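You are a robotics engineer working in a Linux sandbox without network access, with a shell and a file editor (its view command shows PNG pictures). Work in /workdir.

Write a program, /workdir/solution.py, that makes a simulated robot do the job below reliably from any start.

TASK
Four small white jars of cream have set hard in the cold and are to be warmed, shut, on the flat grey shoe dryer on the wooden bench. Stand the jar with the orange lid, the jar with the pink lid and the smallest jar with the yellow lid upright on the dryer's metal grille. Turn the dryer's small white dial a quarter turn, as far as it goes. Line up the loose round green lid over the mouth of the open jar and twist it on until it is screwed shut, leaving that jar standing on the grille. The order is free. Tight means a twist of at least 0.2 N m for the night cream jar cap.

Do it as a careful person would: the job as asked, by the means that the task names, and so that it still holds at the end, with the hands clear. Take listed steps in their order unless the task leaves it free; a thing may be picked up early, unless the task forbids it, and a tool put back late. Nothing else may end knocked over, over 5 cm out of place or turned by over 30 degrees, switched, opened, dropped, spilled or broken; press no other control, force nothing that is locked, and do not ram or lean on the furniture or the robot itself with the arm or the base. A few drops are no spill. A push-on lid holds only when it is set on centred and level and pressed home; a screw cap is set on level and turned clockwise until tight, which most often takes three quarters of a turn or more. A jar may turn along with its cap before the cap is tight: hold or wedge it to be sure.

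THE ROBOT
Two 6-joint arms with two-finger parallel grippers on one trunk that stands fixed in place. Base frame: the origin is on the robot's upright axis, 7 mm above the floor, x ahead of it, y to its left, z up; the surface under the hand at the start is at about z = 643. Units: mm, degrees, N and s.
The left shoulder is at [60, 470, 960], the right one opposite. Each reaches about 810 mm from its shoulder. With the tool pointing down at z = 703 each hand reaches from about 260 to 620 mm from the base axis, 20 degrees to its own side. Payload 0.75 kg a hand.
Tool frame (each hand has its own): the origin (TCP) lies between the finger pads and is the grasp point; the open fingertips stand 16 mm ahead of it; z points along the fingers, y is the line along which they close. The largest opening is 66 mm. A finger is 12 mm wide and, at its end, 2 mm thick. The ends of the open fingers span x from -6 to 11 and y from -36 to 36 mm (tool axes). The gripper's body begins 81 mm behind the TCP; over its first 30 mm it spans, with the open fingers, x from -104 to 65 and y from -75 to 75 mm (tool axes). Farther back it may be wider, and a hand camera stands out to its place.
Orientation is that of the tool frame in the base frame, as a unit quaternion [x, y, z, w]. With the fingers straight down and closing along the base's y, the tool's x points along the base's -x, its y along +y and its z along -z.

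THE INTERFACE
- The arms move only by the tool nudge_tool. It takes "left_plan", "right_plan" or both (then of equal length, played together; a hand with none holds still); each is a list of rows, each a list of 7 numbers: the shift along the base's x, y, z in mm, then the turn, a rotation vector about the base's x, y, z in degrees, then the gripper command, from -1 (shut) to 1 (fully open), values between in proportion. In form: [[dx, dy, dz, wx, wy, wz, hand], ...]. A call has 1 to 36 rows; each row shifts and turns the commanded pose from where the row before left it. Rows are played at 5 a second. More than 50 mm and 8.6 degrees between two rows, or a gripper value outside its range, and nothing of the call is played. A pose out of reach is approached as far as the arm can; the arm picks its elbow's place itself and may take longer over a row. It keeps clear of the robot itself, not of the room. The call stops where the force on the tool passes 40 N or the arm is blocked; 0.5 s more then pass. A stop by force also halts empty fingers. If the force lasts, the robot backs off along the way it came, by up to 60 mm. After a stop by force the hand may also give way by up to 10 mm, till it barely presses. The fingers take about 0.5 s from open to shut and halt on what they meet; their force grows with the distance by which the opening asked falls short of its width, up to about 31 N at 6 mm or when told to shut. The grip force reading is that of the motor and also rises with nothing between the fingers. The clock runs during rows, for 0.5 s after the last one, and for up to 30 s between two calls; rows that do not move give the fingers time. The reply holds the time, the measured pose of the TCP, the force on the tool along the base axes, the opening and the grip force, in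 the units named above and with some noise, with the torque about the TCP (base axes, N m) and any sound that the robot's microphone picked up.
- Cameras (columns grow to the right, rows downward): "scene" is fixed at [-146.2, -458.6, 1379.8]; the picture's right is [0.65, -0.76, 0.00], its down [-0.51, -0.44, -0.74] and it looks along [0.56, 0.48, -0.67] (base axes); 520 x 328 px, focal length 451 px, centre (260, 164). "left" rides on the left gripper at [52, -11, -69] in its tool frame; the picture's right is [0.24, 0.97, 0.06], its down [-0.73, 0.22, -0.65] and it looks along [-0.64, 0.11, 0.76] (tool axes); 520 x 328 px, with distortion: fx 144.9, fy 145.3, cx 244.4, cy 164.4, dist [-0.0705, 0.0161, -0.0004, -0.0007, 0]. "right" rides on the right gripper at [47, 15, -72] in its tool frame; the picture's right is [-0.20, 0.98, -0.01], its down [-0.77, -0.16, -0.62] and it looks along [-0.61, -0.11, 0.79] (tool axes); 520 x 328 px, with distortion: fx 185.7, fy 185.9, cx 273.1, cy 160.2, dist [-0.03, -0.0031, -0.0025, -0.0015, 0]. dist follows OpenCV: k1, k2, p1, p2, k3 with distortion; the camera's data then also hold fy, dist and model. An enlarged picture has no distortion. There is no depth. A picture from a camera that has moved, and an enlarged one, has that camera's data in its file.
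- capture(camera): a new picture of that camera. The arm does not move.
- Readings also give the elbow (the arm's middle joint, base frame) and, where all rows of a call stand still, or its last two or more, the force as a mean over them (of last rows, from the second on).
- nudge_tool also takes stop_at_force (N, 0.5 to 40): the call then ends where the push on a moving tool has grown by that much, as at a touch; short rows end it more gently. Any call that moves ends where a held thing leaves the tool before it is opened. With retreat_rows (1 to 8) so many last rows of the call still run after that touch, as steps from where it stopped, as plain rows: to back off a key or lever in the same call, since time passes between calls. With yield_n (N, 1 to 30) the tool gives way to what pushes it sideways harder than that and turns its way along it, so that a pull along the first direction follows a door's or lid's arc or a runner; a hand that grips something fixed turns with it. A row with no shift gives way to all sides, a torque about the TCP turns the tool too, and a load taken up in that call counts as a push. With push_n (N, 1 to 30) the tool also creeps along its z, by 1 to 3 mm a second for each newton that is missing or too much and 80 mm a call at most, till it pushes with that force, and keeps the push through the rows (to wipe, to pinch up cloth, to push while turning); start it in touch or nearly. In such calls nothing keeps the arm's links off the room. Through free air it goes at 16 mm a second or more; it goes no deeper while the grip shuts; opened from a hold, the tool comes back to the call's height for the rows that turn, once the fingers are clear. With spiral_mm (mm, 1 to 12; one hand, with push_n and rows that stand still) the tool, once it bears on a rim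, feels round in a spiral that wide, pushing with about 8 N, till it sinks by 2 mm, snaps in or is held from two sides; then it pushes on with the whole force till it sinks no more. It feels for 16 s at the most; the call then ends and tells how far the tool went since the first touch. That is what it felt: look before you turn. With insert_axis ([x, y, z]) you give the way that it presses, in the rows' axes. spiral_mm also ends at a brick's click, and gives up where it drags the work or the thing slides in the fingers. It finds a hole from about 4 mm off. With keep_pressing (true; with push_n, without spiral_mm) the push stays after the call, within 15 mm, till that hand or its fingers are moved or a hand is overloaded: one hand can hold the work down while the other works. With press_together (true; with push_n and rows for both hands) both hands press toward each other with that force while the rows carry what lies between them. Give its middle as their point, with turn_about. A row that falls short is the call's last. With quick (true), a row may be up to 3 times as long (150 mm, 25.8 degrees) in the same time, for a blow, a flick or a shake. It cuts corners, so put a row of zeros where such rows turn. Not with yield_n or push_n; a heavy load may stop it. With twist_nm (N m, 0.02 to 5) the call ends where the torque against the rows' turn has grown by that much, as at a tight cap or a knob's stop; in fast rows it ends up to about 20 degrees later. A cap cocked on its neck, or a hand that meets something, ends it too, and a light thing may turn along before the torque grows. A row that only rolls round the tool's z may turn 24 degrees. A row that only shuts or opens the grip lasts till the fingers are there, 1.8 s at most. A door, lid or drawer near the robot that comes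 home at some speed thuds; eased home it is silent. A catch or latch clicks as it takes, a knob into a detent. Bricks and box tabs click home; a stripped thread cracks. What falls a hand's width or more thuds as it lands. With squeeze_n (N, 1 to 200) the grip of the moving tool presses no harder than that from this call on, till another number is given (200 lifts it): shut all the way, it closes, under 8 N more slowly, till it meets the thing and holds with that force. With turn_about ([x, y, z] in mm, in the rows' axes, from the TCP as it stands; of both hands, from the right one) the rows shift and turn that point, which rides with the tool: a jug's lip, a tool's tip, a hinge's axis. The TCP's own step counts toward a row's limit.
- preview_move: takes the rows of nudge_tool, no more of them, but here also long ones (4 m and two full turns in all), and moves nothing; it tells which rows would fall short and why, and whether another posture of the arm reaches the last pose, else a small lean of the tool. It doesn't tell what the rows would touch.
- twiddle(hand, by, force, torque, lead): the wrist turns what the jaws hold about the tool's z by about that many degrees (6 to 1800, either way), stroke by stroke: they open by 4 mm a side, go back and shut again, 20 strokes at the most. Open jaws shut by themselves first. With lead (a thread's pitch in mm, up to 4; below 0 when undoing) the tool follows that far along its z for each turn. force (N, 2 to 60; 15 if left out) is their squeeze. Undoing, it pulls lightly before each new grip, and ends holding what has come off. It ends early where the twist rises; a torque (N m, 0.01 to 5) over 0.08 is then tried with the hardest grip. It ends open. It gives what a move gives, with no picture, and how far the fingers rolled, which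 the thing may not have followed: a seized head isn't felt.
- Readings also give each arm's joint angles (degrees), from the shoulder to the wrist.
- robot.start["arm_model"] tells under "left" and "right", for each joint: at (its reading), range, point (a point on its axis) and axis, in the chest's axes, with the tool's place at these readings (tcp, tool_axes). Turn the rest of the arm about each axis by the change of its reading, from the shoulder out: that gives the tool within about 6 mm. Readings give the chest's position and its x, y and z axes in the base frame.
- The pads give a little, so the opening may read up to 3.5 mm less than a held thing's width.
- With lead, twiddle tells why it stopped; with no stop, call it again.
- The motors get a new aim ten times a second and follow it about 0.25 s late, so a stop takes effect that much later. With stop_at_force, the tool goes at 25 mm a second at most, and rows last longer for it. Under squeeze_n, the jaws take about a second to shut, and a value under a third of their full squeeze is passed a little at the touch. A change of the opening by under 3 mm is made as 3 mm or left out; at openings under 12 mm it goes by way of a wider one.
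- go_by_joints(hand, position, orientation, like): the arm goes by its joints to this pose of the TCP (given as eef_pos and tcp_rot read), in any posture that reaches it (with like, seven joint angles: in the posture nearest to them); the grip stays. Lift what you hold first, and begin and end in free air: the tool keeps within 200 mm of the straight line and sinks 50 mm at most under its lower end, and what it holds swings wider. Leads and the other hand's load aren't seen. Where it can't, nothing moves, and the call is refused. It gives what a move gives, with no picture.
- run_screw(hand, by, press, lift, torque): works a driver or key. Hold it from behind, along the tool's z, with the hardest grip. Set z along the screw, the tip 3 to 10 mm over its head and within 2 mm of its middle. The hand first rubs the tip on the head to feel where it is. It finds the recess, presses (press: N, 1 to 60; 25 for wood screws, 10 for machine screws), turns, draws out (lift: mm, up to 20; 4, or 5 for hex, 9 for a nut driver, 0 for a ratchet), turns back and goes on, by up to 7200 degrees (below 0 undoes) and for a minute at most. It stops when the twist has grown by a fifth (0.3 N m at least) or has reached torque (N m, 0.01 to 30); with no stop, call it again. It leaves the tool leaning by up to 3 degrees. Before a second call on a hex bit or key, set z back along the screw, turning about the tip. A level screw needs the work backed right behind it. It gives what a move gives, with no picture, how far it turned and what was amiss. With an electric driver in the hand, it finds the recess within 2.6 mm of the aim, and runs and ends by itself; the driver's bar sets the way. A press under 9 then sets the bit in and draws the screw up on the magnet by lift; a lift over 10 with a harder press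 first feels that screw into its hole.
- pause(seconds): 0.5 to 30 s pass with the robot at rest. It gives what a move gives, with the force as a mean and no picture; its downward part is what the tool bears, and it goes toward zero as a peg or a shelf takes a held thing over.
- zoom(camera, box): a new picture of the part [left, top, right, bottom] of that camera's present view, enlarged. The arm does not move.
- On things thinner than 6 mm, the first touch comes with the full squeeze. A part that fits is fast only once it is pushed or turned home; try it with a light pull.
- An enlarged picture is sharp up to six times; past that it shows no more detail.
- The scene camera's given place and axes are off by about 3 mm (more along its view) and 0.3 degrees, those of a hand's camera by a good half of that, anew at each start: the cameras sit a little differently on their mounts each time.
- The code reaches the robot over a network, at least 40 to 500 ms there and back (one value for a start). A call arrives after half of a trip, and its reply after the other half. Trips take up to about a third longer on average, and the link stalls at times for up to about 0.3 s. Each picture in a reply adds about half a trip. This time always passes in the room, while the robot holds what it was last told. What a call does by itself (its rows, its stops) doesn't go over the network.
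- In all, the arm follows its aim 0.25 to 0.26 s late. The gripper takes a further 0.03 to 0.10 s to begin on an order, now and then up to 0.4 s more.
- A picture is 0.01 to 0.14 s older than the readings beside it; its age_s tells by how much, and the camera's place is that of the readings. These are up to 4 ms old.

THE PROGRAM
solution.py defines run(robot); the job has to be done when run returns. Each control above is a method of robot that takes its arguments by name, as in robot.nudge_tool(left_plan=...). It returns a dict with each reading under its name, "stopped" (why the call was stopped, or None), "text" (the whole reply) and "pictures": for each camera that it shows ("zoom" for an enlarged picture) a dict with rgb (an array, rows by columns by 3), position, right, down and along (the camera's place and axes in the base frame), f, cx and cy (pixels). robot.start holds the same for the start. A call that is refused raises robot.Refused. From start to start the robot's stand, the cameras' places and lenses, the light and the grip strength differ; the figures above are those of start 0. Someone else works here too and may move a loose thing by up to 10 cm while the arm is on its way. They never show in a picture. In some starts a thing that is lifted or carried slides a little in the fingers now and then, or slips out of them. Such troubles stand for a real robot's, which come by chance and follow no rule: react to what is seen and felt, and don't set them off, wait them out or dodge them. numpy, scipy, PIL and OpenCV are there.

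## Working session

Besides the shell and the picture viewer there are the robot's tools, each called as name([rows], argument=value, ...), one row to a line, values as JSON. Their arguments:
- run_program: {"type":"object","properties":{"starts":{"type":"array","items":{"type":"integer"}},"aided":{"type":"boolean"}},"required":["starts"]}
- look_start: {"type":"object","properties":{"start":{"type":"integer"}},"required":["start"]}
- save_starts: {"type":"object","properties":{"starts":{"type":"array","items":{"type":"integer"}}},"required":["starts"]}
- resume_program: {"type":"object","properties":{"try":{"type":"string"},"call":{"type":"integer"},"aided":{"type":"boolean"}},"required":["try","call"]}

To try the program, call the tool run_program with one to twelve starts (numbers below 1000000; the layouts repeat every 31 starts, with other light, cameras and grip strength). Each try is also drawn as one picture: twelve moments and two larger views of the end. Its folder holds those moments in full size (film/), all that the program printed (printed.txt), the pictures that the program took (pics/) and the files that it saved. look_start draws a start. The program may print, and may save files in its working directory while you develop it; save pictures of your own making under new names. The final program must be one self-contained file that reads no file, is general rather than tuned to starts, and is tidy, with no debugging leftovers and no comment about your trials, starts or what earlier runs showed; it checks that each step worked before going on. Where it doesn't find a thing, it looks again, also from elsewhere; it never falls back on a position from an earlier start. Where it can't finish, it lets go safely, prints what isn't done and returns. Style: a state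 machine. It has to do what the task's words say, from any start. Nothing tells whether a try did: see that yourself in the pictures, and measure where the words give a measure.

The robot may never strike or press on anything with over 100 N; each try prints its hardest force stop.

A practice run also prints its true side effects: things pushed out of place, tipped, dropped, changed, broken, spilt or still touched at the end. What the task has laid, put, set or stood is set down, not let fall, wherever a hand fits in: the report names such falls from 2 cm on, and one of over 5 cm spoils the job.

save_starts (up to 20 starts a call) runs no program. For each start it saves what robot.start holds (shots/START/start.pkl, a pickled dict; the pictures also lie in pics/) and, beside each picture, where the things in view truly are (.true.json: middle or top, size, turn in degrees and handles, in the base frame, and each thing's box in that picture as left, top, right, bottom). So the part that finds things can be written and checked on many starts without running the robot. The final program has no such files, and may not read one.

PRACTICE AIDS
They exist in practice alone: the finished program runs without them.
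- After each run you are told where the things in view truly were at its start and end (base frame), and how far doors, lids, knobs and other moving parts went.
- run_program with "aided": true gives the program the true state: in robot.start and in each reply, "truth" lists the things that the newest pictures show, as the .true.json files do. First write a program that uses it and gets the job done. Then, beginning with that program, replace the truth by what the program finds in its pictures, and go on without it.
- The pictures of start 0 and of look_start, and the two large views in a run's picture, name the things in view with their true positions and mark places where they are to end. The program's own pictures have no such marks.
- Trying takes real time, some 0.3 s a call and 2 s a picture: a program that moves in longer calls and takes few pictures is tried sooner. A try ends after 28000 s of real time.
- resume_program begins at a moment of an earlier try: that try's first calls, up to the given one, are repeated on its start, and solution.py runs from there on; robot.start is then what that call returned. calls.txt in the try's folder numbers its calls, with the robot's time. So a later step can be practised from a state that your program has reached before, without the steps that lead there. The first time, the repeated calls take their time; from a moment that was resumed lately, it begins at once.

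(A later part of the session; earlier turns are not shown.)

```bash
cd /workdir && wc -l src/*.py && cat src/a_vision.py
```

```text
  547 src/a_vision.py
  313 src/b_arm.py
  635 src/c_job.py
   95 src/x_dev.py
 1590 total
"""Warm four jars of cream on a shoe dryer.

The program screws the green lid on the open jar, stands the other three jars on the grille and
turns the dial. The slats of the grille tell both hands where they truly are; the things are found
by their colours and outlines. Lengths are in mm and angles in degrees. The dryer's frame has its
origin on the middle of the grille, u (x) along the slats toward the console and v (y) to the back.
"""
import itertools
import math
from collections import Counter, namedtuple
from enum import Enum, auto

import cv2
import numpy as np
from scipy.optimize import least_squares
from scipy.spatial.transform import Rotation

UP = np.array([0.0, 0.0, 1.0])
DOWN = np.diag([-1.0, 1.0, -1.0])

# The dryer and what surrounds it, in the dryer's frame.
GRILLE_HEIGHT = 700.0
SLAT_PITCH = 20.0
SLAT_V = np.arange(15) * SLAT_PITCH - 136.5
SLAT_HALF_WIDTH = 4.5
SLAT_HALF_LENGTH = 130.0
BENCH = -50.0
DIAL_TOP = np.array([185.0, -110.0, 58.0])
DIAL_RADIUS = 14.0
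FIXTURES = [
    ((-150, -160, BENCH), (220, 160, 0)),  # housing
    ((150, -160, BENCH), (220, 160, 40)),  # console
    ((-900, -900, -900), (900, 900, BENCH)),  # bench
    ((425, -900, BENCH), (900, 900, 160)),  # the bench's far end, where other things stand
    ((215, 185, BENCH), (330, 900, 200)),  # plug and cord
    ((-900, 240, BENCH), (900, 900, 900)),  # wall
]

# The things. A colour is a chroma against the grille's grey, with its spread along and across its hue.
Thing = namedtuple("Thing", "name radius height colour spread")
PINK = Thing("the jar with the pink lid", 28.95, 52.8, (0.43, 0.36), (0.17, 0.08))
ORANGE = Thing("the jar with the orange lid", 24.95, 54.8, (0.56, 0.86), (0.27, 0.11))
YELLOW = Thing("the jar with the yellow lid", 18.95, 32.8, (0.2, 0.8), (0.22, 0.08))
LID = Thing("the green lid", 27.95, 12.5, (-0.49, -0.21), (0.2, 0.12))
OPEN_JAR = Thing("the open jar", 27.0, 54.0, (0.04, 0.06), (0.25, 0.15))
SHUT_JAR = LID._replace(name="the jar with the green lid", height=58.3)
MOUTH_RADIUS = 22.7

# The robot: its platform in the base frame, its hand in the tool's frame, and its soft joints.
PLATFORM = (-300, -605, 775), (185, 605, 840)
FULL_OPENING = 66.0
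FINGERTIP = np.array([3.4, 0.0, 16.0])
FINGER_EDGES = (-2, -21, -28, -20), (9, 23, 29, 20), (33, 38, 40, 40), (35.5, 55, 61, 61)
HAND_BOXES = [
    ((-20, -76, -99), (24, 76, -79)),  # rail
    ((24, -24, -93), (62, 24, -71)),  # camera
    ((-114, -23, -140), (-38, 23, -97)),  # bracket
    ((-42, -42, -200), (42, 42, -120)),  # wrist
]
JOINT_PLAY = np.array([0.06, 0.92, 0.22, 0.04, 0.06, 0.08])
JOINT_GIVE = np.array([0.0, 0.22, 0.25, 0.0, 0.0, 0.0])


# ------------------------------------------------------------------------------ geometry


def unit(v):
    return v / np.linalg.norm(v)


def rot(vector):
    """Rotation matrix of a rotation vector in degrees."""
    return Rotation.from_rotvec(np.asarray(vector, float), degrees=True).as_matrix()


def rotvec(matrix):
    return Rotation.from_matrix(matrix).as_rotvec(degrees=True)


def wrap(degrees):
    return (degrees + 180.0) % 360.0 - 180.0


def heading(v):
    return math.degrees(math.atan2(v[1], v[0]))


def swing(a, b):
    """The rotation vector that takes direction a to direction b."""
    axis = np.cross(a, b)
    size = np.linalg.norm(axis)
    return axis / max(size, 1e-9) * math.degrees(math.atan2(size, a @ b))


def circle(axis, count):
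    """Unit vectors evenly spaced round an axis."""
    first = unit(np.cross(axis, [1.0, 0.3, 0.1]))
    angles = np.arange(count) * 2 * np.pi / count
    return np.outer(np.cos(angles), first) + np.outer(np.sin(angles), np.cross(axis, first))


def soften(misses, scale):
    """Residuals for a least-squares fit in which misses beyond scale count ever less."""
    return np.sign(misses) * scale * np.sqrt(np.log1p((misses / scale) ** 2))


def cube(middle, half):
    return middle + half * np.stack(np.meshgrid(*[[-1.0, 0.0, 1.0]] * 3), -1).reshape(-1, 3)


class Pose:
    """A rigid transform: a place p and axes R."""

    def __init__(self, p, R):
        self.p = np.array(p, float)
        self.R = np.array(R, float)

    def __matmul__(self, other):
        return Pose(self.apply(other.p), self.R @ other.R)

    def inv(self):
        return Pose(-self.R.T @ self.p, self.R.T)

    def apply(self, points):
        return np.asarray(points, float) @ self.R.T + self.p

    def local(self, points):
        return (np.asarray(points, float) - self.p) @ self.R

    def moved(self, shift=(0, 0, 0), turn=(0, 0, 0), about=None):
        """This pose turned about a point (its own origin by default), then shifted."""
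        about = self.p if about is None else np.asarray(about, float)
        Q = rot(turn)
        return Pose(about + Q @ (self.p - about) + shift, Q @ self.R)


def pick(image, px):
    """Values of image at pixel coordinates; NaN outside the picture."""
    flat = np.nan_to_num(px - 0.5, nan=-10.0).clip(-10, 1e4).reshape(-1, 2).astype(np.float32)
    grid = np.pad(flat, ((0, -len(flat) % 256), (0, 0))).reshape(-1, 256, 2)
    out = cv2.remap(image, grid, None, cv2.INTER_LINEAR, borderValue=(np.nan,) * 4)
    return out.reshape(grid.size // 2, -1)[:len(flat)].reshape(px.shape[:-1] + image.shape[2:])


class View:
    """A picture with its lens and the camera's pose as it was read."""

    def __init__(self, picture):
        axes = np.column_stack([picture["right"], picture["down"], picture["along"]])
        self.pose = Pose(picture["position"], Rotation.from_matrix(axes).as_matrix())
        self.rgb = np.asarray(picture["rgb"])
        self.height, self.width = self.rgb.shape[:2]
        self.f = np.array([picture["f"], picture.get("fy", picture["f"])], float)
        self.centre = np.array([picture["cx"], picture["cy"]], float)
        self.dist = np.array(picture.get("dist", np.zeros(5)), float)
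        self.plain = self.rgb.astype(np.float32) / 255.0
        self.log = np.log(self.rgb.astype(np.float32) + 6.0)

    def project(self, points, pose):
        """Pixel coordinates of points for a camera at pose; NaN where out of the lens's field."""
        q = pose.local(points)
        depth = np.where(q[..., 2] > 1.0, q[..., 2], np.nan)
        x, y = q[..., 0] / depth, q[..., 1] / depth
        if self.dist.any():
            k1, k2, p1, p2, k3 = self.dist
            r2 = x * x + y * y
            r2 = np.where(r2 < 4.0, r2, np.nan)
            gain = 1 + r2 * (k1 + r2 * (k2 + r2 * k3))
            x, y = (x * gain + 2 * p1 * x * y + p2 * (r2 + 2 * x * x),
                    y * gain + p1 * (r2 + 2 * y * y) + 2 * p2 * x * y)
        return np.stack([x, y], -1) * self.f + self.centre

    def sample(self, image, points, pose):
        """Values of image at the points' projections; NaN outside the picture."""
        return pick(image, self.project(points, pose))

    def slat_image(self):
        """High where the surface is brighter and warmer, as the slats are against the housing."""
        warm = cv2.GaussianBlur(self.log[..., 0] - self.log[..., 2], (0, 0), 0.7)
        return self.log.mean(2) + 2.0 * warm


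def plane_grid(us, vs, z=0.0):
    u, v = np.meshgrid(us, vs)
    return np.stack([u, v, np.full_like(u, z)], -1)


def stripes(flat, step):
    """The stripes of a flattened picture, with shading and strong edges evened out."""
    seen = np.isfinite(flat).astype(np.float32)
    flat = np.nan_to_num(flat)
    sigma = 0.4 * SLAT_PITCH / step

    def mean(image):
        return cv2.GaussianBlur(image * seen, (0, 0), sigma) / (cv2.GaussianBlur(seen, (0, 0), sigma) + 1e-3)

    band = flat - mean(flat)
    return band / np.sqrt(mean(band * band) + 0.05 ** 2) * seen


def stripe_peak(band, step, max_turn, max_scale):
    """Strength, direction (degrees off the rows' normal) and relative period of the stripes."""
    size = 512
    spectrum = np.abs(np.fft.rfft2(band.T, (size, size)))
    fu = np.fft.fftfreq(size, step)[:, None]
    fv = np.fft.rfftfreq(size, step)[None, :]
    period = 1.0 / (np.hypot(fu, fv) * SLAT_PITCH + 1e-9)
    turn = np.degrees(np.arctan2(-fu, fv))
    spectrum[(np.abs(turn) > max_turn) | (np.abs(period - 1) > max_scale)] = 0
    i = np.unravel_index(spectrum.argmax(), spectrum.shape)
    return spectrum[i], turn[i], period[i]


def coarse_grille(view, pose, pivot, max_tilt):
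    """Camera pose in the dryer's frame to within a few mm, from a guess that is degrees off."""
    image, step = view.slat_image(), 2.5
    span = np.arange(-170.0, 171.0, step)
    grid = plane_grid(span, span)

    def trial(tilt):
        band = stripes(view.sample(image, grid, pose.moved(turn=[*tilt, 0], about=pivot)), step)
        return stripe_peak(band, step, 12.0, 0.15)

    tilt = np.zeros(2)
    for reach, count in ((max_tilt, 7), (max_tilt / 4, 5), (max_tilt / 12, 3)) if max_tilt else ():
        offsets = np.linspace(-reach, reach, count)
        tilts = [tilt + (a, b) for a in offsets for b in offsets]
        tilt = max(tilts, key=lambda t: trial(t)[0])
    _, turn, period = trial(tilt)
    pose = pose.moved(turn=[*tilt, -turn], about=pivot)
    return pose.moved(shift=[0, 0, pose.p[2] * (1 / period - 1)])


def spot_dryer(view):
    """Rough pose of the grille, from the strongest patch of stripes at about its height."""
    step = 4.0
    xs, ys = np.arange(100.0, 1100.0, step), np.arange(-1100.0, 1100.0, step)
    grid = plane_grid(xs, ys, GRILLE_HEIGHT)
    band = stripes(view.sample(view.slat_image(), grid, view.pose), step)
    best = (0.0,)
    for yaw in np.arange(-180.0, 0.0, 3.0):
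        across = rot([0, 0, yaw])[:, 1]
        phase = (grid @ across * 2 * np.pi / SLAT_PITCH).astype(np.float32)
        power = np.hypot(*(cv2.blur(band * wave(phase), (50, 50)) for wave in (np.cos, np.sin)))
        i = np.unravel_index(power.argmax(), power.shape)
        if power[i] > best[0]:
            best = power[i], grid[i], yaw + (0.0 if grid[i] @ across > 0 else 180.0)
    return Pose(best[1], rot([0, 0, best[2]])) if best[0] > 0.1 else None


def place_slats(view, pose, reach):
    """The camera's pose shifted along the grille so that all the stripes fall on slats."""
    step = 2.0
    us, vs = np.arange(-130.0, 131.0, step), np.arange(-146.0, 154.0, step)
    wide = [np.arange(t[0] - reach, t[-1] + reach + 1, step) for t in (us, vs)]
    flat = view.sample(view.slat_image(), plane_grid(*wide), pose)
    band, seen = stripes(flat, step), np.isfinite(flat).astype(np.float32)
    wave = np.tile(np.cos(2 * np.pi * (vs - SLAT_V[0]) / SLAT_PITCH)[:, None], len(us)).astype(np.float32)
    match, cover = (cv2.matchTemplate(a, b, cv2.TM_CCORR) for a, b in ((band, wave), (seen, wave * wave)))
    score = match - 0.5 * match.max() / cover.max() * cover
    shifts = plane_grid(*[np.arange(-reach, reach + 1, step)] * 2)
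    score -= 0.01 * score.max() * np.linalg.norm(shifts, axis=-1) / SLAT_PITCH
    return pose.moved(-shifts[np.unravel_index(score.argmax(), score.shape)])


def best_match(profiles, template, step):
    """Offset from the middle, correlation and contrast of template's best match in each profile."""
    template = template - template.mean()
    template /= np.linalg.norm(template)
    windows = np.lib.stride_tricks.sliding_window_view(profiles, len(template), -1)
    gain = windows @ template
    spread = windows.std(-1) * math.sqrt(len(template))
    match = np.nan_to_num(gain / (spread + 0.01), nan=-1.0)
    i = match.argmax(-1)[..., None].clip(1, match.shape[-1] - 2)
    a, b, c = (np.take_along_axis(match, i + k, -1)[..., 0] for k in (-1, 0, 1))
    is_peak = (b >= a) & (b >= c) & (a > -1) & (c > -1)
    fraction = (0.5 * (a - c) / np.minimum(a - 2 * b + c, -1e-9)).clip(-1, 1)
    offset = (i[..., 0] + fraction - (match.shape[-1] - 1) / 2) * step
    contrast = np.nan_to_num(np.take_along_axis(gain, i, -1)[..., 0]) / math.sqrt(len(template))
    return offset, np.where(is_peak, b, -1.0), contrast


def slat_marks(view, image, pose, reach, end_reach):
    """Points seen on the slats' middle lines and ends: (points, axis measured, true value)."""
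    step = 0.5
    us = np.arange(-115.0, 116.0, 10.0)
    t = np.arange(-13 - reach, 13.01 + reach, step)
    u, v, du, dv = np.meshgrid(us, SLAT_V, np.linspace(-4, 4, 5), t, indexing="ij")
    profiles = view.sample(image, np.stack([u + du, v + dv, 0 * u], -1), pose).mean(2)
    t = np.arange(-13, 13.01, step)
    offset, match, contrast = best_match(profiles, np.clip(SLAT_HALF_WIDTH - np.abs(t), -1, 1), step)
    good = (match > 0.8) & (contrast > 0.03)
    u, v = u[:, :, 0, 0][good], v[:, :, 0, 0][good]
    lines = np.column_stack([u, v + offset[good], 0 * u, np.ones_like(u), v])

    t = np.arange(-10 - end_reach, 10.01 + end_reach, step)
    across = np.array([-11, -9, -2.5, -1, 1, 2.5, 9, 11])
    side, v, dv, du = np.meshgrid([-1.0, 1.0], SLAT_V, across, t, indexing="ij")
    values = view.sample(image, np.stack([side * (SLAT_HALF_LENGTH + du), v + dv, 0 * v], -1), pose)
    profiles = np.einsum("ijkl,k->ijl", values, np.where(np.abs(across) < 5, 0.25, -0.25))
    offset, match, contrast = best_match(profiles, np.clip(-np.arange(-10, 10.01, step), -1, 1), step)
    outside = (side[:, :, 0] * 0 + t > offset[..., None] + 3) & (t < offset[..., None] + 10)
    rest = np.abs(np.nansum(profiles * outside, -1)) / np.maximum(outside.sum(-1), 1)
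    good = (match > 0.8) & (contrast > 0.03) & (rest < 0.7 * contrast)
    side, v = side[:, :, 0, 0][good], v[:, :, 0, 0][good]
    ends = np.column_stack([side * (SLAT_HALF_LENGTH + offset[good]), v, 0 * v, 0 * v, side * SLAT_HALF_LENGTH])
    return lines, ends


def fit_grille(view, pose, pivot, prior):
    """Refine the camera's pose in the dryer's frame on the slats. Returns pose and marks used."""
    image, guess, x = view.slat_image(), pose, np.zeros(6)
    for reach, end_reach, soft in ((6, 4, 1.0), (5, 20, 1.0), (3, 6, 0.5), (2, 2, 0.3)):
        lines, ends = slat_marks(view, image, pose, reach, end_reach)
        marks = np.vstack([lines, ends])
        if len(lines) < 25:
            return None
        rays = pose.local(marks[:, :3])
        axis, rows = marks[:, 3].astype(int), np.arange(len(marks))
        weight = np.clip(np.median(np.linalg.norm(rays, axis=1)) / np.linalg.norm(rays, axis=1), 0.3, 2.0)

        def misses(x):
            camera = guess.moved(x[:3], x[3:], pivot)
            d = rays @ camera.R.T
            hits = camera.p - d * (camera.p[2] / d[:, 2:])
            return (hits[rows, axis] - marks[:, 4]) * weight

        x = least_squares(lambda x: np.r_[misses(x), 0.3 * x / prior], x, loss="cauchy", f_scale=soft).x
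        pose = guess.moved(x[:3], x[3:], pivot)
    close = np.abs(misses(x)) < 1.0
    return pose, close[:len(lines)].sum(), close[len(lines):].sum()


def miscount(view, pose):
    """By how many slats the stripes in the picture lie beyond those of the model."""
    us = np.r_[np.arange(-120.0, 121.0, 4.0), -140.0, -138.0, -136.0, 136.0, 138.0, 140.0]
    vs = SLAT_V[0] + SLAT_PITCH * np.arange(-2.5, 17.0, 0.5)
    image = view.slat_image()
    flat = np.mean([view.sample(image, plane_grid(us, vs + dv), pose) for dv in (-2.0, 0.0, 2.0)], 0)
    rise = flat[1::2] - np.maximum(flat[:-1:2], flat[2::2])
    share = np.clip(rise / np.nanpercentile(rise[3:-3, :-6], 50).clip(0.03), 0, 1)
    inside = np.nan_to_num(share[:, :-6], nan=0.5).mean(1)
    beyond = np.nan_to_num(share[:, -6:]).mean(1)
    score = np.convolve(inside - beyond, np.ones(len(SLAT_V)), "valid") - 0.1 * np.abs(np.arange(-2, 3))
    return int(score.argmax()) - 2


def search_grille(view, pose, pivot, prior, max_tilt, reach):
    """Like fit_grille, from a guess that may be degrees and centimetres off. It may be out by a whole slat."""
    return fit_grille(view, place_slats(view, coarse_grille(view, pose, pivot, max_tilt), reach), pivot, prior)


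def fall(differences):
    """How much an image of one channel falls off, or how much one of three channels changes."""
    differences = np.nan_to_num(differences)
    return differences[..., 0] if differences.shape[-1] == 1 else np.sqrt((differences ** 2).mean(-1))


def edge_offsets(image, px, normals, reach, least):
    """How far along each normal image falls most steeply; NaN where it falls by less than least."""
    t = np.arange(-reach - 3.0, reach + 3.01, 0.5)[:, None]
    lines = [(px + normals[:, ::-1] * [side, -side])[:, None] + t * normals[:, None] for side in (-1.0, 0.0, 1.0)]
    profiles = pick(np.atleast_3d(image), np.array(lines)).mean(0)
    kernel = np.array([1, 2, 3, 4, 4, 3, 0, -3, -4, -4, -3, -2, -1]) / 17.0
    falls = fall(np.lib.stride_tricks.sliding_window_view(profiles, len(kernel), 1) @ kernel)
    i = falls.argmax(1).clip(1, falls.shape[1] - 2)
    a, b, c = (falls[np.arange(len(i)), i + k] for k in (-1, 0, 1))
    offset = (i + (0.5 * (a - c) / np.minimum(a - 2 * b + c, -1e-9)).clip(-1, 1)) * 0.5 - reach
    return np.where((b > least) & (b >= a) & (b >= c), offset, np.nan)


def edge_pixels(view, camera, points, tangents, inner):
    """Pixels of points on an outline, and its normals there, pointing away from the inner points."""
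    px = view.project(points, camera)
    normals = (view.project(points + 0.2 * tangents, camera) - px)[:, ::-1] * [1, -1]
    normals /= np.linalg.norm(normals, axis=1, keepdims=True) + 1e-12
    return px, normals * np.sign(((px - view.project(inner, camera)) * normals).sum(1))[:, None]


def fit_shape(view, camera, image, least, shape, shifts, spread):
    """Fit shape(x) -> (points, tangents, inner points) to where image falls off outward by least or more.

    The first three parameters shift the shape. The fit starts from the best of the given shifts and
    ends on the edges of the plain picture. Returns x and which points of the outline lie on an edge.
    """
    x = np.zeros(len(spread))
    points, tangents, inner = shape(x)
    mm = view.f[0] / max(camera.local(points)[:, 2].mean(), 30.0)
    smooth = np.atleast_3d(cv2.GaussianBlur(image, (0, 0), max(0.6 * mm, 0.5)))
    normals = edge_pixels(view, camera, points, tangents, inner)[1] * max(mm, 1.0)
    px = view.project(points + shifts[:, None], camera)
    x[:3] = shifts[np.tanh(fall(pick(smooth, px - normals) - pick(smooth, px + normals)) / (2 * least)).mean(1).argmax()]
    for reach in (2.5, 1.4, 0.9, 0.4):
        if reach < 1.0:
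            image, least = view.plain, 0.02
        px, normals = edge_pixels(view, camera, *shape(x))
        edges = px + normals * edge_offsets(image, px, normals, math.ceil(max(reach * mm, 2.0)), least)[:, None]

        def misses(x):
            return ((edges - view.project(shape(x)[0], camera)) * normals).sum(1) / mm

        def residuals(x):
            return np.r_[2.0 * soften(np.nan_to_num(misses(x)), max(reach / 5, 0.5 / mm)), x / spread]

        x = least_squares(residuals, x, max_nfev=15).x
    return x, np.abs(misses(x)) < max(1.2 / mm, 0.35)


def lattice(*spans):
    """All combinations of the given values, one in each row."""
    return np.stack(np.meshgrid(*spans), -1).reshape(-1, len(spans)).astype(float)


def finger_outline(width):
    """Points on the edges of both fingertips in the tool's frame, their tangents and inner points."""
    points, tangents, inner = [], [], []
    for side in (-1.0, 1.0):
        y = side * width / 2
        for origin, way, first, last in (([3.4, y, 16], [1, 0, 0], -3.8, 3.8),
                                         ([-1.57, y, 16], [-0.136, 0, -1], 2, 20),
                                         ([8.37, y + 2.25 * side, 16], [0.204, 0.424 * side, -1], 1, 12)):
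            points += [np.add(origin, t * np.array(way)) for t in np.linspace(first, last, 12)]
            tangents += [way] * 12
            inner += [[3.4, y + 3 * side, 8]] * 12
    return np.array(points), np.array(tangents, float), np.array(inner)


def fit_mount(view, mount, width):
    """The camera's true pose on the hand, from where it sees the fingertips; None if unsure."""
    points, tangents, inner = finger_outline(width)
    span = np.arange(-8.0, 8.1)
    shift, found = fit_shape(view, mount, -view.log.mean(2), 0.12, lambda x: (points + x, tangents, inner + x),
                             lattice(span, span, span[::2]), [10.0] * 3)
    found = found.reshape(6, -1).mean(1)
    return mount.moved(-shift) if found.mean() > 0.7 and min(found[0], found[3]) > 0.4 else None


def round_outline(eye, top, axis, profile, count=72):
    """Outline, seen from eye, of a round thing whose profile is a list of (radius, depth below its top)."""
    outward = circle(axis, count)
    radius, depth = np.array(profile, float).T
    widest = ((radius - (outward @ (eye - top))[:, None]) / ((eye - top) @ axis + depth)).argmax(1)
    middles = top - np.outer(depth[widest], axis)
    return middles + outward * radius[widest, None], np.cross(axis, outward), middles


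def lid_profile(radius):
    return [(radius - 1.0, 0.0), (radius - 0.3, 0.3), (radius, 1.0), (radius, LID.height)]


def chroma(view):
    """Colour without brightness: red against green, and both against blue."""
    r, g, b = np.moveaxis(view.log, -1, 0)
    return cv2.GaussianBlur(np.stack([r - g, (r + g) / 2 - b], -1), (0, 0), 0.8)


def colour_cast(view, camera):
    """The chroma of the grille's grey, for a camera placed in the dryer's frame."""
    span = np.arange(-120.0, 121.0, 5.0)
    return np.nanmedian(view.sample(chroma(view), plane_grid(span, span), camera).reshape(-1, 2), 0)


def colour_match(colours, thing):
    """From 0 to 1: how well chromas fit the thing's."""
    along = unit(np.array(thing.colour))
    off = (colours - thing.colour) @ np.array([along, along[::-1] * [1, -1]]).T / thing.spread
    return np.nan_to_num(np.exp(-0.5 * (off ** 2).sum(-1)))


def spot_lid(view, camera, cast, thing, tops, doubt):
    """Of the places for the top of the thing's lid, the likeliest and its score, up to 1."""
    colours = chroma(view) - cast.astype(np.float32)
    match = colour_match(view.sample(colours, tops[:, None], camera)[:, 0], thing)
    likely = np.argsort(doubt - match)[:3000]
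    tops, doubt = tops[likely], np.broadcast_to(doubt, match.shape)[likely]
    around = circle(UP, 20)
    disc = np.vstack([around * 0.8, around[::2] * 0.45]) * thing.radius
    inside = view.sample(colours, tops[:, None] + disc, camera)
    own = np.median(np.nan_to_num(inside), 1)
    near_side = (camera.p - tops) @ around.T > 0
    rim = tops[:, None] + around * (thing.radius + 5) - (near_side * LID.height)[..., None] * UP

    def alike(values, unseen):
        distance = np.linalg.norm(values - own[:, None], axis=-1) / (0.06 + 0.14 * np.linalg.norm(own, axis=-1))[:, None]
        return np.nan_to_num(np.exp(-0.5 * distance ** 2), nan=unseen).mean(1)

    score = np.sqrt(colour_match(own, thing)) * (alike(inside, 0.0) - alike(view.sample(colours, rim, camera), 0.5))
    best = (score - doubt).argmax()
    return tops[best], score[best]


def fit_lid(view, camera, thing, top, axis, reach, tilt):
    """Top and axis of a lid that is within reach (mm) and tilt (degrees) of the guess; None if it isn't."""
    colours = chroma(view)
    own = np.median(np.nan_to_num(view.sample(colours, top + 0.4 * thing.radius * circle(axis, 16), camera)), 0)
    image = -np.tanh(np.linalg.norm(colours - own, axis=-1) / np.clip(0.6 * np.linalg.norm(own), 0.3, 0.5))
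    sideways = circle(axis, 4)[:2]
    sight = unit(top - camera.p)
    span = np.arange(-reach, reach + 0.1, 1.5)
    shifts = lattice(span, span, np.arange(-9.0, 9.1, 3.0)) @ np.vstack([circle(sight, 4)[:2], sight])

    def shape(x):
        return round_outline(camera.p, top + x[:3], rot(x[3:] @ sideways) @ axis, lid_profile(thing.radius))

    x, found = fit_shape(view, camera, image, 0.15, shape, shifts, [10.0] * 3 + [tilt] * 2)
    return (top + x[:3], rot(x[3:] @ sideways) @ axis, found.mean()) if found.mean() > 0.5 else None


def spot_mouth(view, camera, cast, tops):
    """For each of the places, how much it looks like the open jar's even grey top in its white rim, up to 1."""
    image = cv2.GaussianBlur(view.log, (0, 0), 0.7)
    around = circle(UP, 20)

    def ring(radius, depth=0.0):
        return view.sample(image, tops[:, None] + around * radius - UP * depth, camera)

    inside = np.hstack([ring(MOUTH_RADIUS - 3.0), ring(MOUTH_RADIUS / 2)[:, ::2]])
    own = np.median(inside, 1, keepdims=True)
    even = (np.exp(-0.5 * (fall(inside - own) / 0.1) ** 2) * np.isfinite(own[..., 0])).mean(1)
    other = np.tanh(np.maximum(fall(ring(MOUTH_RADIUS + 2.5) - own), fall(ring(MOUTH_RADIUS + 6.0) - own)) / 0.15)
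    white = np.tanh(np.nan_to_num(ring(25.0, 9.0) - own).mean((1, 2)) / 0.1)
    grey = colour_match(view.sample(chroma(view), tops[:, None] + 8.0 * around, camera).mean(1) - cast, OPEN_JAR)
    return even * other.mean(1) ** 2 * (0.7 + 0.3 * white) * grey


def fit_mouth(view, camera, top):
    """The middle of the open jar's top, which is within a few mm of the guess; None if it isn't."""
    span = np.arange(-5.0, 5.1)
    x, found = fit_shape(view, camera, view.log, 0.05, lambda x: round_outline(camera.p, top + x, UP, [(MOUTH_RADIUS, 0.0)]),
                         lattice(span, span, [-2.0, 0.0, 2.0]), [5.0, 5.0, 1.0])
    return (top + x, found.mean()) if found.mean() > 0.4 else None


def fit_dial(view, camera, top):
    """The middle of the dial's top and the way that its black bar points; None if they don't show."""
    light, span = view.log.mean(2), np.arange(-15.0, 15.1)
    profile = [(DIAL_RADIUS - 1.5, 0.0), (DIAL_RADIUS + 0.7, 17.0)]
    x, found = fit_shape(view, camera, light, 0.15, lambda x: round_outline(camera.p, top + x, UP, profile),
                         lattice(span, span, [0.0]), [10.0, 10.0, 1.0])
    grid = lattice(*[np.arange(-11.0, 11.1, 0.2)] * 2, [0.0])
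    grid = grid[np.linalg.norm(grid, axis=1) < 11.0]
    values = view.sample(light, top + x + grid, camera)
    bar = grid[values < np.median(values) - 0.7]
    if found.mean() < 0.3 or not 0.015 < len(bar) / len(grid) < 0.12:
        return None
    along = np.linalg.svd(bar - bar.mean(0), full_matrices=False)[2][0]
    return top + x, along * np.sign(along @ bar.mean(0)), found.mean(), len(bar) / len(grid), bar.mean(0)
```

```bash
cd /workdir && cat src/b_arm.py
```

```text
# ---------------------------------------------------------------------------------- arms


class Setback(Exception):
    """A step did not go as planned."""


class Chain:
    """Forward and inverse kinematics of one arm, in the base frame."""

    def __init__(self, model, chest):
        self.used = [i for i, axis in enumerate(model["axis"]) if np.linalg.norm(axis) > 0.5]
        self.at = np.array(model["at"], float)[self.used]
        self.limits = np.array(model["range"], float)[self.used]
        self.points = chest.apply(np.array(model["point"])[self.used])
        self.axes = np.array([unit(chest.R @ model["axis"][i]) for i in self.used])
        axes = Rotation.from_matrix(np.array(model["tool_axes"]).T).as_matrix()
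        self.tool = chest @ Pose(model["tcp"], axes)
        self.shoulder = self.points[1]
        self.wrist = self.tool.local(self.points[4])

    def links(self, q):
        """A point on each joint's axis, the axes, and the tool's pose."""
        R, p = np.eye(3), np.zeros(3)
        points, axes = np.empty((6, 3)), np.empty((6, 3))
        for i, turn in enumerate(rot(self.axes * (q - self.at)[:, None])):
            points[i], axes[i] = R @ self.points[i] + p, R @ self.axes[i]
            R = R @ turn
            p = points[i] - R @ self.points[i]
        return points, axes, Pose(p, R) @ self.tool

    def forward(self, q):
        """The tool's pose and the Jacobian (mm and degrees for each degree)."""
        points, axes, tool = self.links(q)
        return tool, np.vstack([np.radians(np.cross(axes, tool.p - points)).T, axes.T])

    def inverse(self, target, q):
        """Joint angles near q that give the target, or None where there are none."""
        scale = np.array([1.0, 1.0, 1.0, 4.0, 4.0, 4.0])
        for _ in range(40):
            tool, J = self.forward(q)
            miss = np.r_[target.p - tool.p, rotvec(target.R @ tool.R.T)] * scale
            if np.abs(miss).max() < 0.02:
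                return q
            J = J * scale[:, None]
            step = np.linalg.solve(J.T @ J + 0.01 * np.eye(6), J.T @ miss)
            q = q + step * min(1.0, 25.0 / np.abs(step).max())
        return None

    def margin(self, q):
        """How far the joints are from their limits, and the wrist from flipping."""
        return min(*(q - self.limits[:, 0]), *(self.limits[:, 1] - q), q[4] / 4 - 1.0, (80.0 - abs(q[3])) / 4)

    def posture(self, target):
        """The elbow-up joint angles for the target, if they are within their limits."""
        q = self.at.copy()
        q[0] += self.axes[0, 2] * wrap(heading(target.p - self.shoulder) - heading(self.tool.p - self.shoulder))
        tool = self.forward(q)[0]
        roll = rotvec((rot(swing(tool.R[:, 2], target.R[:, 2])) @ tool.R).T @ target.R)[2]
        q[5] += roll * (self.axes[5] @ self.tool.R[:, 2])
        q = self.inverse(target, q)
        return wrap(q) if q is not None and self.margin(wrap(q)) > 0 else None


class Arm:
    """One arm: its readings, its true pose, and moves that allow for its soft joints."""

    def __init__(self, robot, name, readings):
        self.robot, self.name, self.readings = robot, name, readings
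        chest = Pose(readings["chest position"], np.array(readings["chest axes"]).T)
        self.chain = Chain(readings["arm_model"][name], chest)
        read = self.read_pose()
        self.aim = read.moved(turn=swing(read.R[:, 2], -UP))
        self.lag, self.trim = np.zeros(6), np.zeros(6)
        self.opening = FULL_OPENING
        self.shift_error, self.turn_error = np.zeros(3), np.eye(3)
        self.lens = View(readings["pictures"][name])
        self.mount = read.inv() @ self.lens.pose
        self.cast = None

    def read(self, key):
        return np.array(self.readings[f"{self.name}_{key}"], float)

    def read_pose(self):
        return Pose(self.read("eef_pos"), Rotation.from_quat(self.read("tcp_rot")).as_matrix())

    def joints(self):
        measured = self.read("joint angles")[self.chain.used]
        fitted = self.chain.inverse(self.read_pose(), measured)
        return measured if fitted is None else fitted

    def twist(self):
        """The torque with which the tool turns something clockwise."""
        return float(-self.read("moment") @ self.read_pose().R[:, 2])

    def pose(self):
        """Where the tool truly is, as far as the camera has told."""
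        return self.as_true(self.read_pose())

    def camera(self):
        return self.pose() @ self.mount

    def as_true(self, read):
        return Pose(read.p + self.shift_error, self.turn_error @ read.R)

    def as_read(self, pose):
        return Pose(pose.p - self.shift_error, self.turn_error.T @ pose.R)

    def correct(self, pose):
        read = self.read_pose()
        self.shift_error, self.turn_error = pose.p - read.p, pose.R @ read.R.T

    def azimuth(self, point):
        return heading(point - self.chain.shoulder)

    def stretch(self, pose):
        """How far the wrist is from the shoulder at a true pose."""
        return np.linalg.norm(self.as_read(pose).apply(self.chain.wrist) - self.chain.shoulder)

    def posture(self, pose):
        return self.chain.posture(self.as_read(pose))

    def cramp(self, pose):
        """The cost of bringing the joints so near to their limits."""
        q = self.posture(pose)
        return math.inf if q is None else max(6.0 - self.chain.margin(q), 0.0) ** 2

    def strain(self, pose):
        """The cost of reaching so far."""
        stretch = self.stretch(pose)
        return 0.4 * max(stretch - 545.0, 0.0) if stretch < 595.0 else math.inf

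    def play(self, rows, **options):
        """Play rows of shift and turn with the present opening. Returns why they stopped, or None."""
        grip = 2 * self.opening / FULL_OPENING - 1
        for i in range(0, len(rows), 36):
            plan = [[float(x) for x in row] + [grip] for row in rows[i:i + 36]]
            reply = self.robot.nudge_tool(**{f"{self.name}_plan": plan}, **options)
            self.readings.update(reply)
            if reply["stopped"]:
                self.aim, self.lag = self.read_pose(), np.zeros(6)
                return reply["stopped"]
            for row in plan:
                self.aim = self.aim.moved(row[:3], row[3:6])
        return None

    def set_opening(self, opening, **options):
        """Move the fingers; returns the opening that they come to."""
        self.opening = opening
        self.play([np.zeros(6)] * 6, **options)
        return float(self.read("width"))

    def aim_through(self, start, postures, step, **options):
        """Move the aim from one set of joint angles through the others."""
        rows, command = [], self.chain.forward(start)[0]
        for q in postures:
            pose = self.chain.forward(q)[0]
            row = np.r_[pose.p - command.p, rotvec(pose.R @ command.R.T)]
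            parts = int(max(np.linalg.norm(row[:3]) / step, np.linalg.norm(row[3:]) / 8.5)) + 1
            rows += [row / parts] * parts
            command = pose
        return self.play(rows, **options)

    def follow(self, postures, **options):
        """Pass through postures in free air, taking up the joints' play wherever they reverse."""
        anchor, aims = self.joints(), []
        start = self.chain.inverse(self.aim, anchor)
        start = anchor + self.lag if start is None else start
        sag = start - anchor - self.lag
        for q in postures:
            moving = np.abs(q - anchor) > 0.08
            self.lag = np.where(moving, np.sign(q - anchor) * JOINT_PLAY, self.lag)
            anchor = np.where(moving, q, anchor)
            aims.append(q + sag + self.lag)
        return self.aim_through(start, aims, 49.0, **options)

    def line(self, poses):
        """The postures for a row of true poses, each near the one before."""
        postures = [self.joints()]
        for pose in poses:
            postures.append(self.chain.inverse(self.as_read(pose), postures[-1]))
            if postures[-1] is None:
                raise Setback("a pose is out of reach")
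        return postures[1:]

    def glide(self, target, step=25.0, turn_step=8.0):
        """Go along a straight line to a true pose."""
        start = self.pose()
        shift, turn = target.p - start.p, rotvec(target.R @ start.R.T)
        count = int(max(np.linalg.norm(shift) / step, np.linalg.norm(turn) / turn_step)) + 1
        stopped = self.follow(self.line([start.moved(shift * k / count, turn * k / count) for k in range(1, count + 1)]))
        if stopped:
            raise Setback(stopped)

    def arc(self, first, last, step=30.0):
        """Postures between two others, and the tool's true poses at them."""
        a, b = self.chain.forward(first)[0], self.chain.forward(last)[0]
        count = int(max(np.linalg.norm(a.p - b.p) / step, np.abs(last - first).max() / 7.0)) + 1
        postures = np.linspace(first, last, count + 1)
        return postures, [self.as_true(self.chain.forward(q)[0]) for q in postures]

    def sweep(self, goal):
        """Go by the joints to a posture, in legs short enough for the sag not to add up."""
        postures, poses = self.arc(self.joints(), goal)
        legs = int(np.linalg.norm(poses[-1].p - poses[0].p) / 150.0) + 1
        for leg in np.array_split(postures[1:], legs):
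            stopped = self.follow(leg)
            if stopped:
                raise Setback(stopped)

    def settle(self, target, within=1.0, tries=7):
        """Take up what is left of the way to a true pose."""
        for _ in range(tries):
            now = self.pose()
            miss = now.p - target.p
            if max(np.linalg.norm(miss[:2]), abs(miss[2]), np.linalg.norm(rotvec(now.R @ target.R.T))) < within:
                break
            self.glide(target, step=6.0)
        if np.linalg.norm(self.pose().p - target.p) > within + 4.0:
            raise Setback("the hand does not get to its place")

    def lower(self, first, most):
        """Go straight down, by first and then in short steps, until something bears the hand."""
        start = self.pose()
        for depth in np.arange(first, most, 4.0):
            self.glide(start.moved(-UP * depth), step=3.0)
            if self.pose().p[2] > start.p[2] - depth + 3.0:
                break

    def bear(self, force, turn=0.0, hold=None):
        """Bring the push nearer to so many newtons straight down, and roll the hand clockwise by turn.

        The joints that do not push are steered toward the posture hold.
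        """
        q = self.joints()
        start = self.chain.inverse(self.aim, q)
        if start is None:
            raise Setback("the push is out of reach")
        lack = (UP * force - self.read("force")) * [0.12, 0.12, 0.7]
        change = -JOINT_GIVE * (lack @ np.degrees(self.chain.forward(q)[1][:3])) / 1000
        if hold is not None:
            trim = 0.8 * self.trim + 0.35 * (hold - q) * (JOINT_GIVE == 0)
            change, self.trim = change + trim - self.trim, trim
        else:
            self.trim = np.zeros(6)
        change[5] = turn * (self.chain.axes[5] @ self.chain.tool.R[:, 2])
        self.lag = np.zeros(6)
        stopped = self.aim_through(start, np.linspace(start, start + change, 6)[1:], 5.0)
        if stopped:
            raise Setback(stopped)

    def capture(self):
        return View(self.robot.capture(camera=self.name)["pictures"][self.name])

    def zoom(self, points):
        return zoom_on(self.robot, self.name, self.lens.project(points, self.camera()), self.lens)


def zoom_on(robot, name, px, lens):
    """An enlarged view of the part of a camera's picture round these pixels; None if they are out of it."""
    px = px[np.isfinite(px).all(1)]
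    if len(px) == 0:
        return None
    size = [lens.width, lens.height]
    low, high = np.clip(px.min(0) - 4, 0, size).astype(int), np.clip(px.max(0) + 4, 0, size).astype(int)
    if (high - low).min() < 16:
        return None
    return View(robot.zoom(camera=name, box=[int(x) for x in (*low, *high)])["pictures"]["zoom"])


# ----------------------------------------------------------------------------- clearance


def box_points(low, high, step=14.0):
    """Points all over the faces of a box."""
    spans = [np.linspace(a, b, int((b - a) / step) + 2) for a, b in zip(low, high)]
    points = np.stack(np.meshgrid(*spans), -1).reshape(-1, 3)
    return points[((points == low) | (points == high)).any(1)]


def hand_points():
    """Points on the open hand, in the tool's frame."""
    z = np.arange(FINGERTIP[2], -75.0, -7.0)
    edges = [np.interp(-z, [-16, 30, 47, 75], values) for values in FINGER_EDGES]
    fingers = [np.column_stack([x, side * y, z]) for x in edges[:2] for y in edges[2:] for side in (-1, 1)]
    return np.vstack(fingers + [box_points(low, high, 20.0) for low, high in HAND_BOXES])


def can_points(top, axis, radius, height):
    """Points round the side of a round thing."""
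    rim = radius * circle(axis, 12)
    return np.vstack([top - axis * depth + rim for depth in np.linspace(0, height, 4)])


def box_gap(points, low, high):
    outside = np.maximum(low - points, points - np.array(high))
    return np.linalg.norm(outside.clip(0), axis=-1) + outside.max(-1).clip(None, 0)


def can_gap(points, top, radius):
    outside = np.stack([np.linalg.norm((points - top)[..., :2], axis=-1) - radius, points[..., 2] - top[2]], -1)
    return np.linalg.norm(outside.clip(0), axis=-1) + outside.max(-1).clip(None, 0)


def clearances(poses, shape, dryer, cans):
    """For each pose of the hand, the least gap between its shape and the room."""
    points = np.array([pose.apply(shape) for pose in poses], np.float32)
    local = dryer.local(points).astype(np.float32)
    gaps = [box_gap(points, *PLATFORM)] + [box_gap(local, *box) for box in FIXTURES]
    gaps += [can_gap(points, top, radius) for top, radius in cans]
    return np.min([gap.min(1) for gap in gaps], 0)
```

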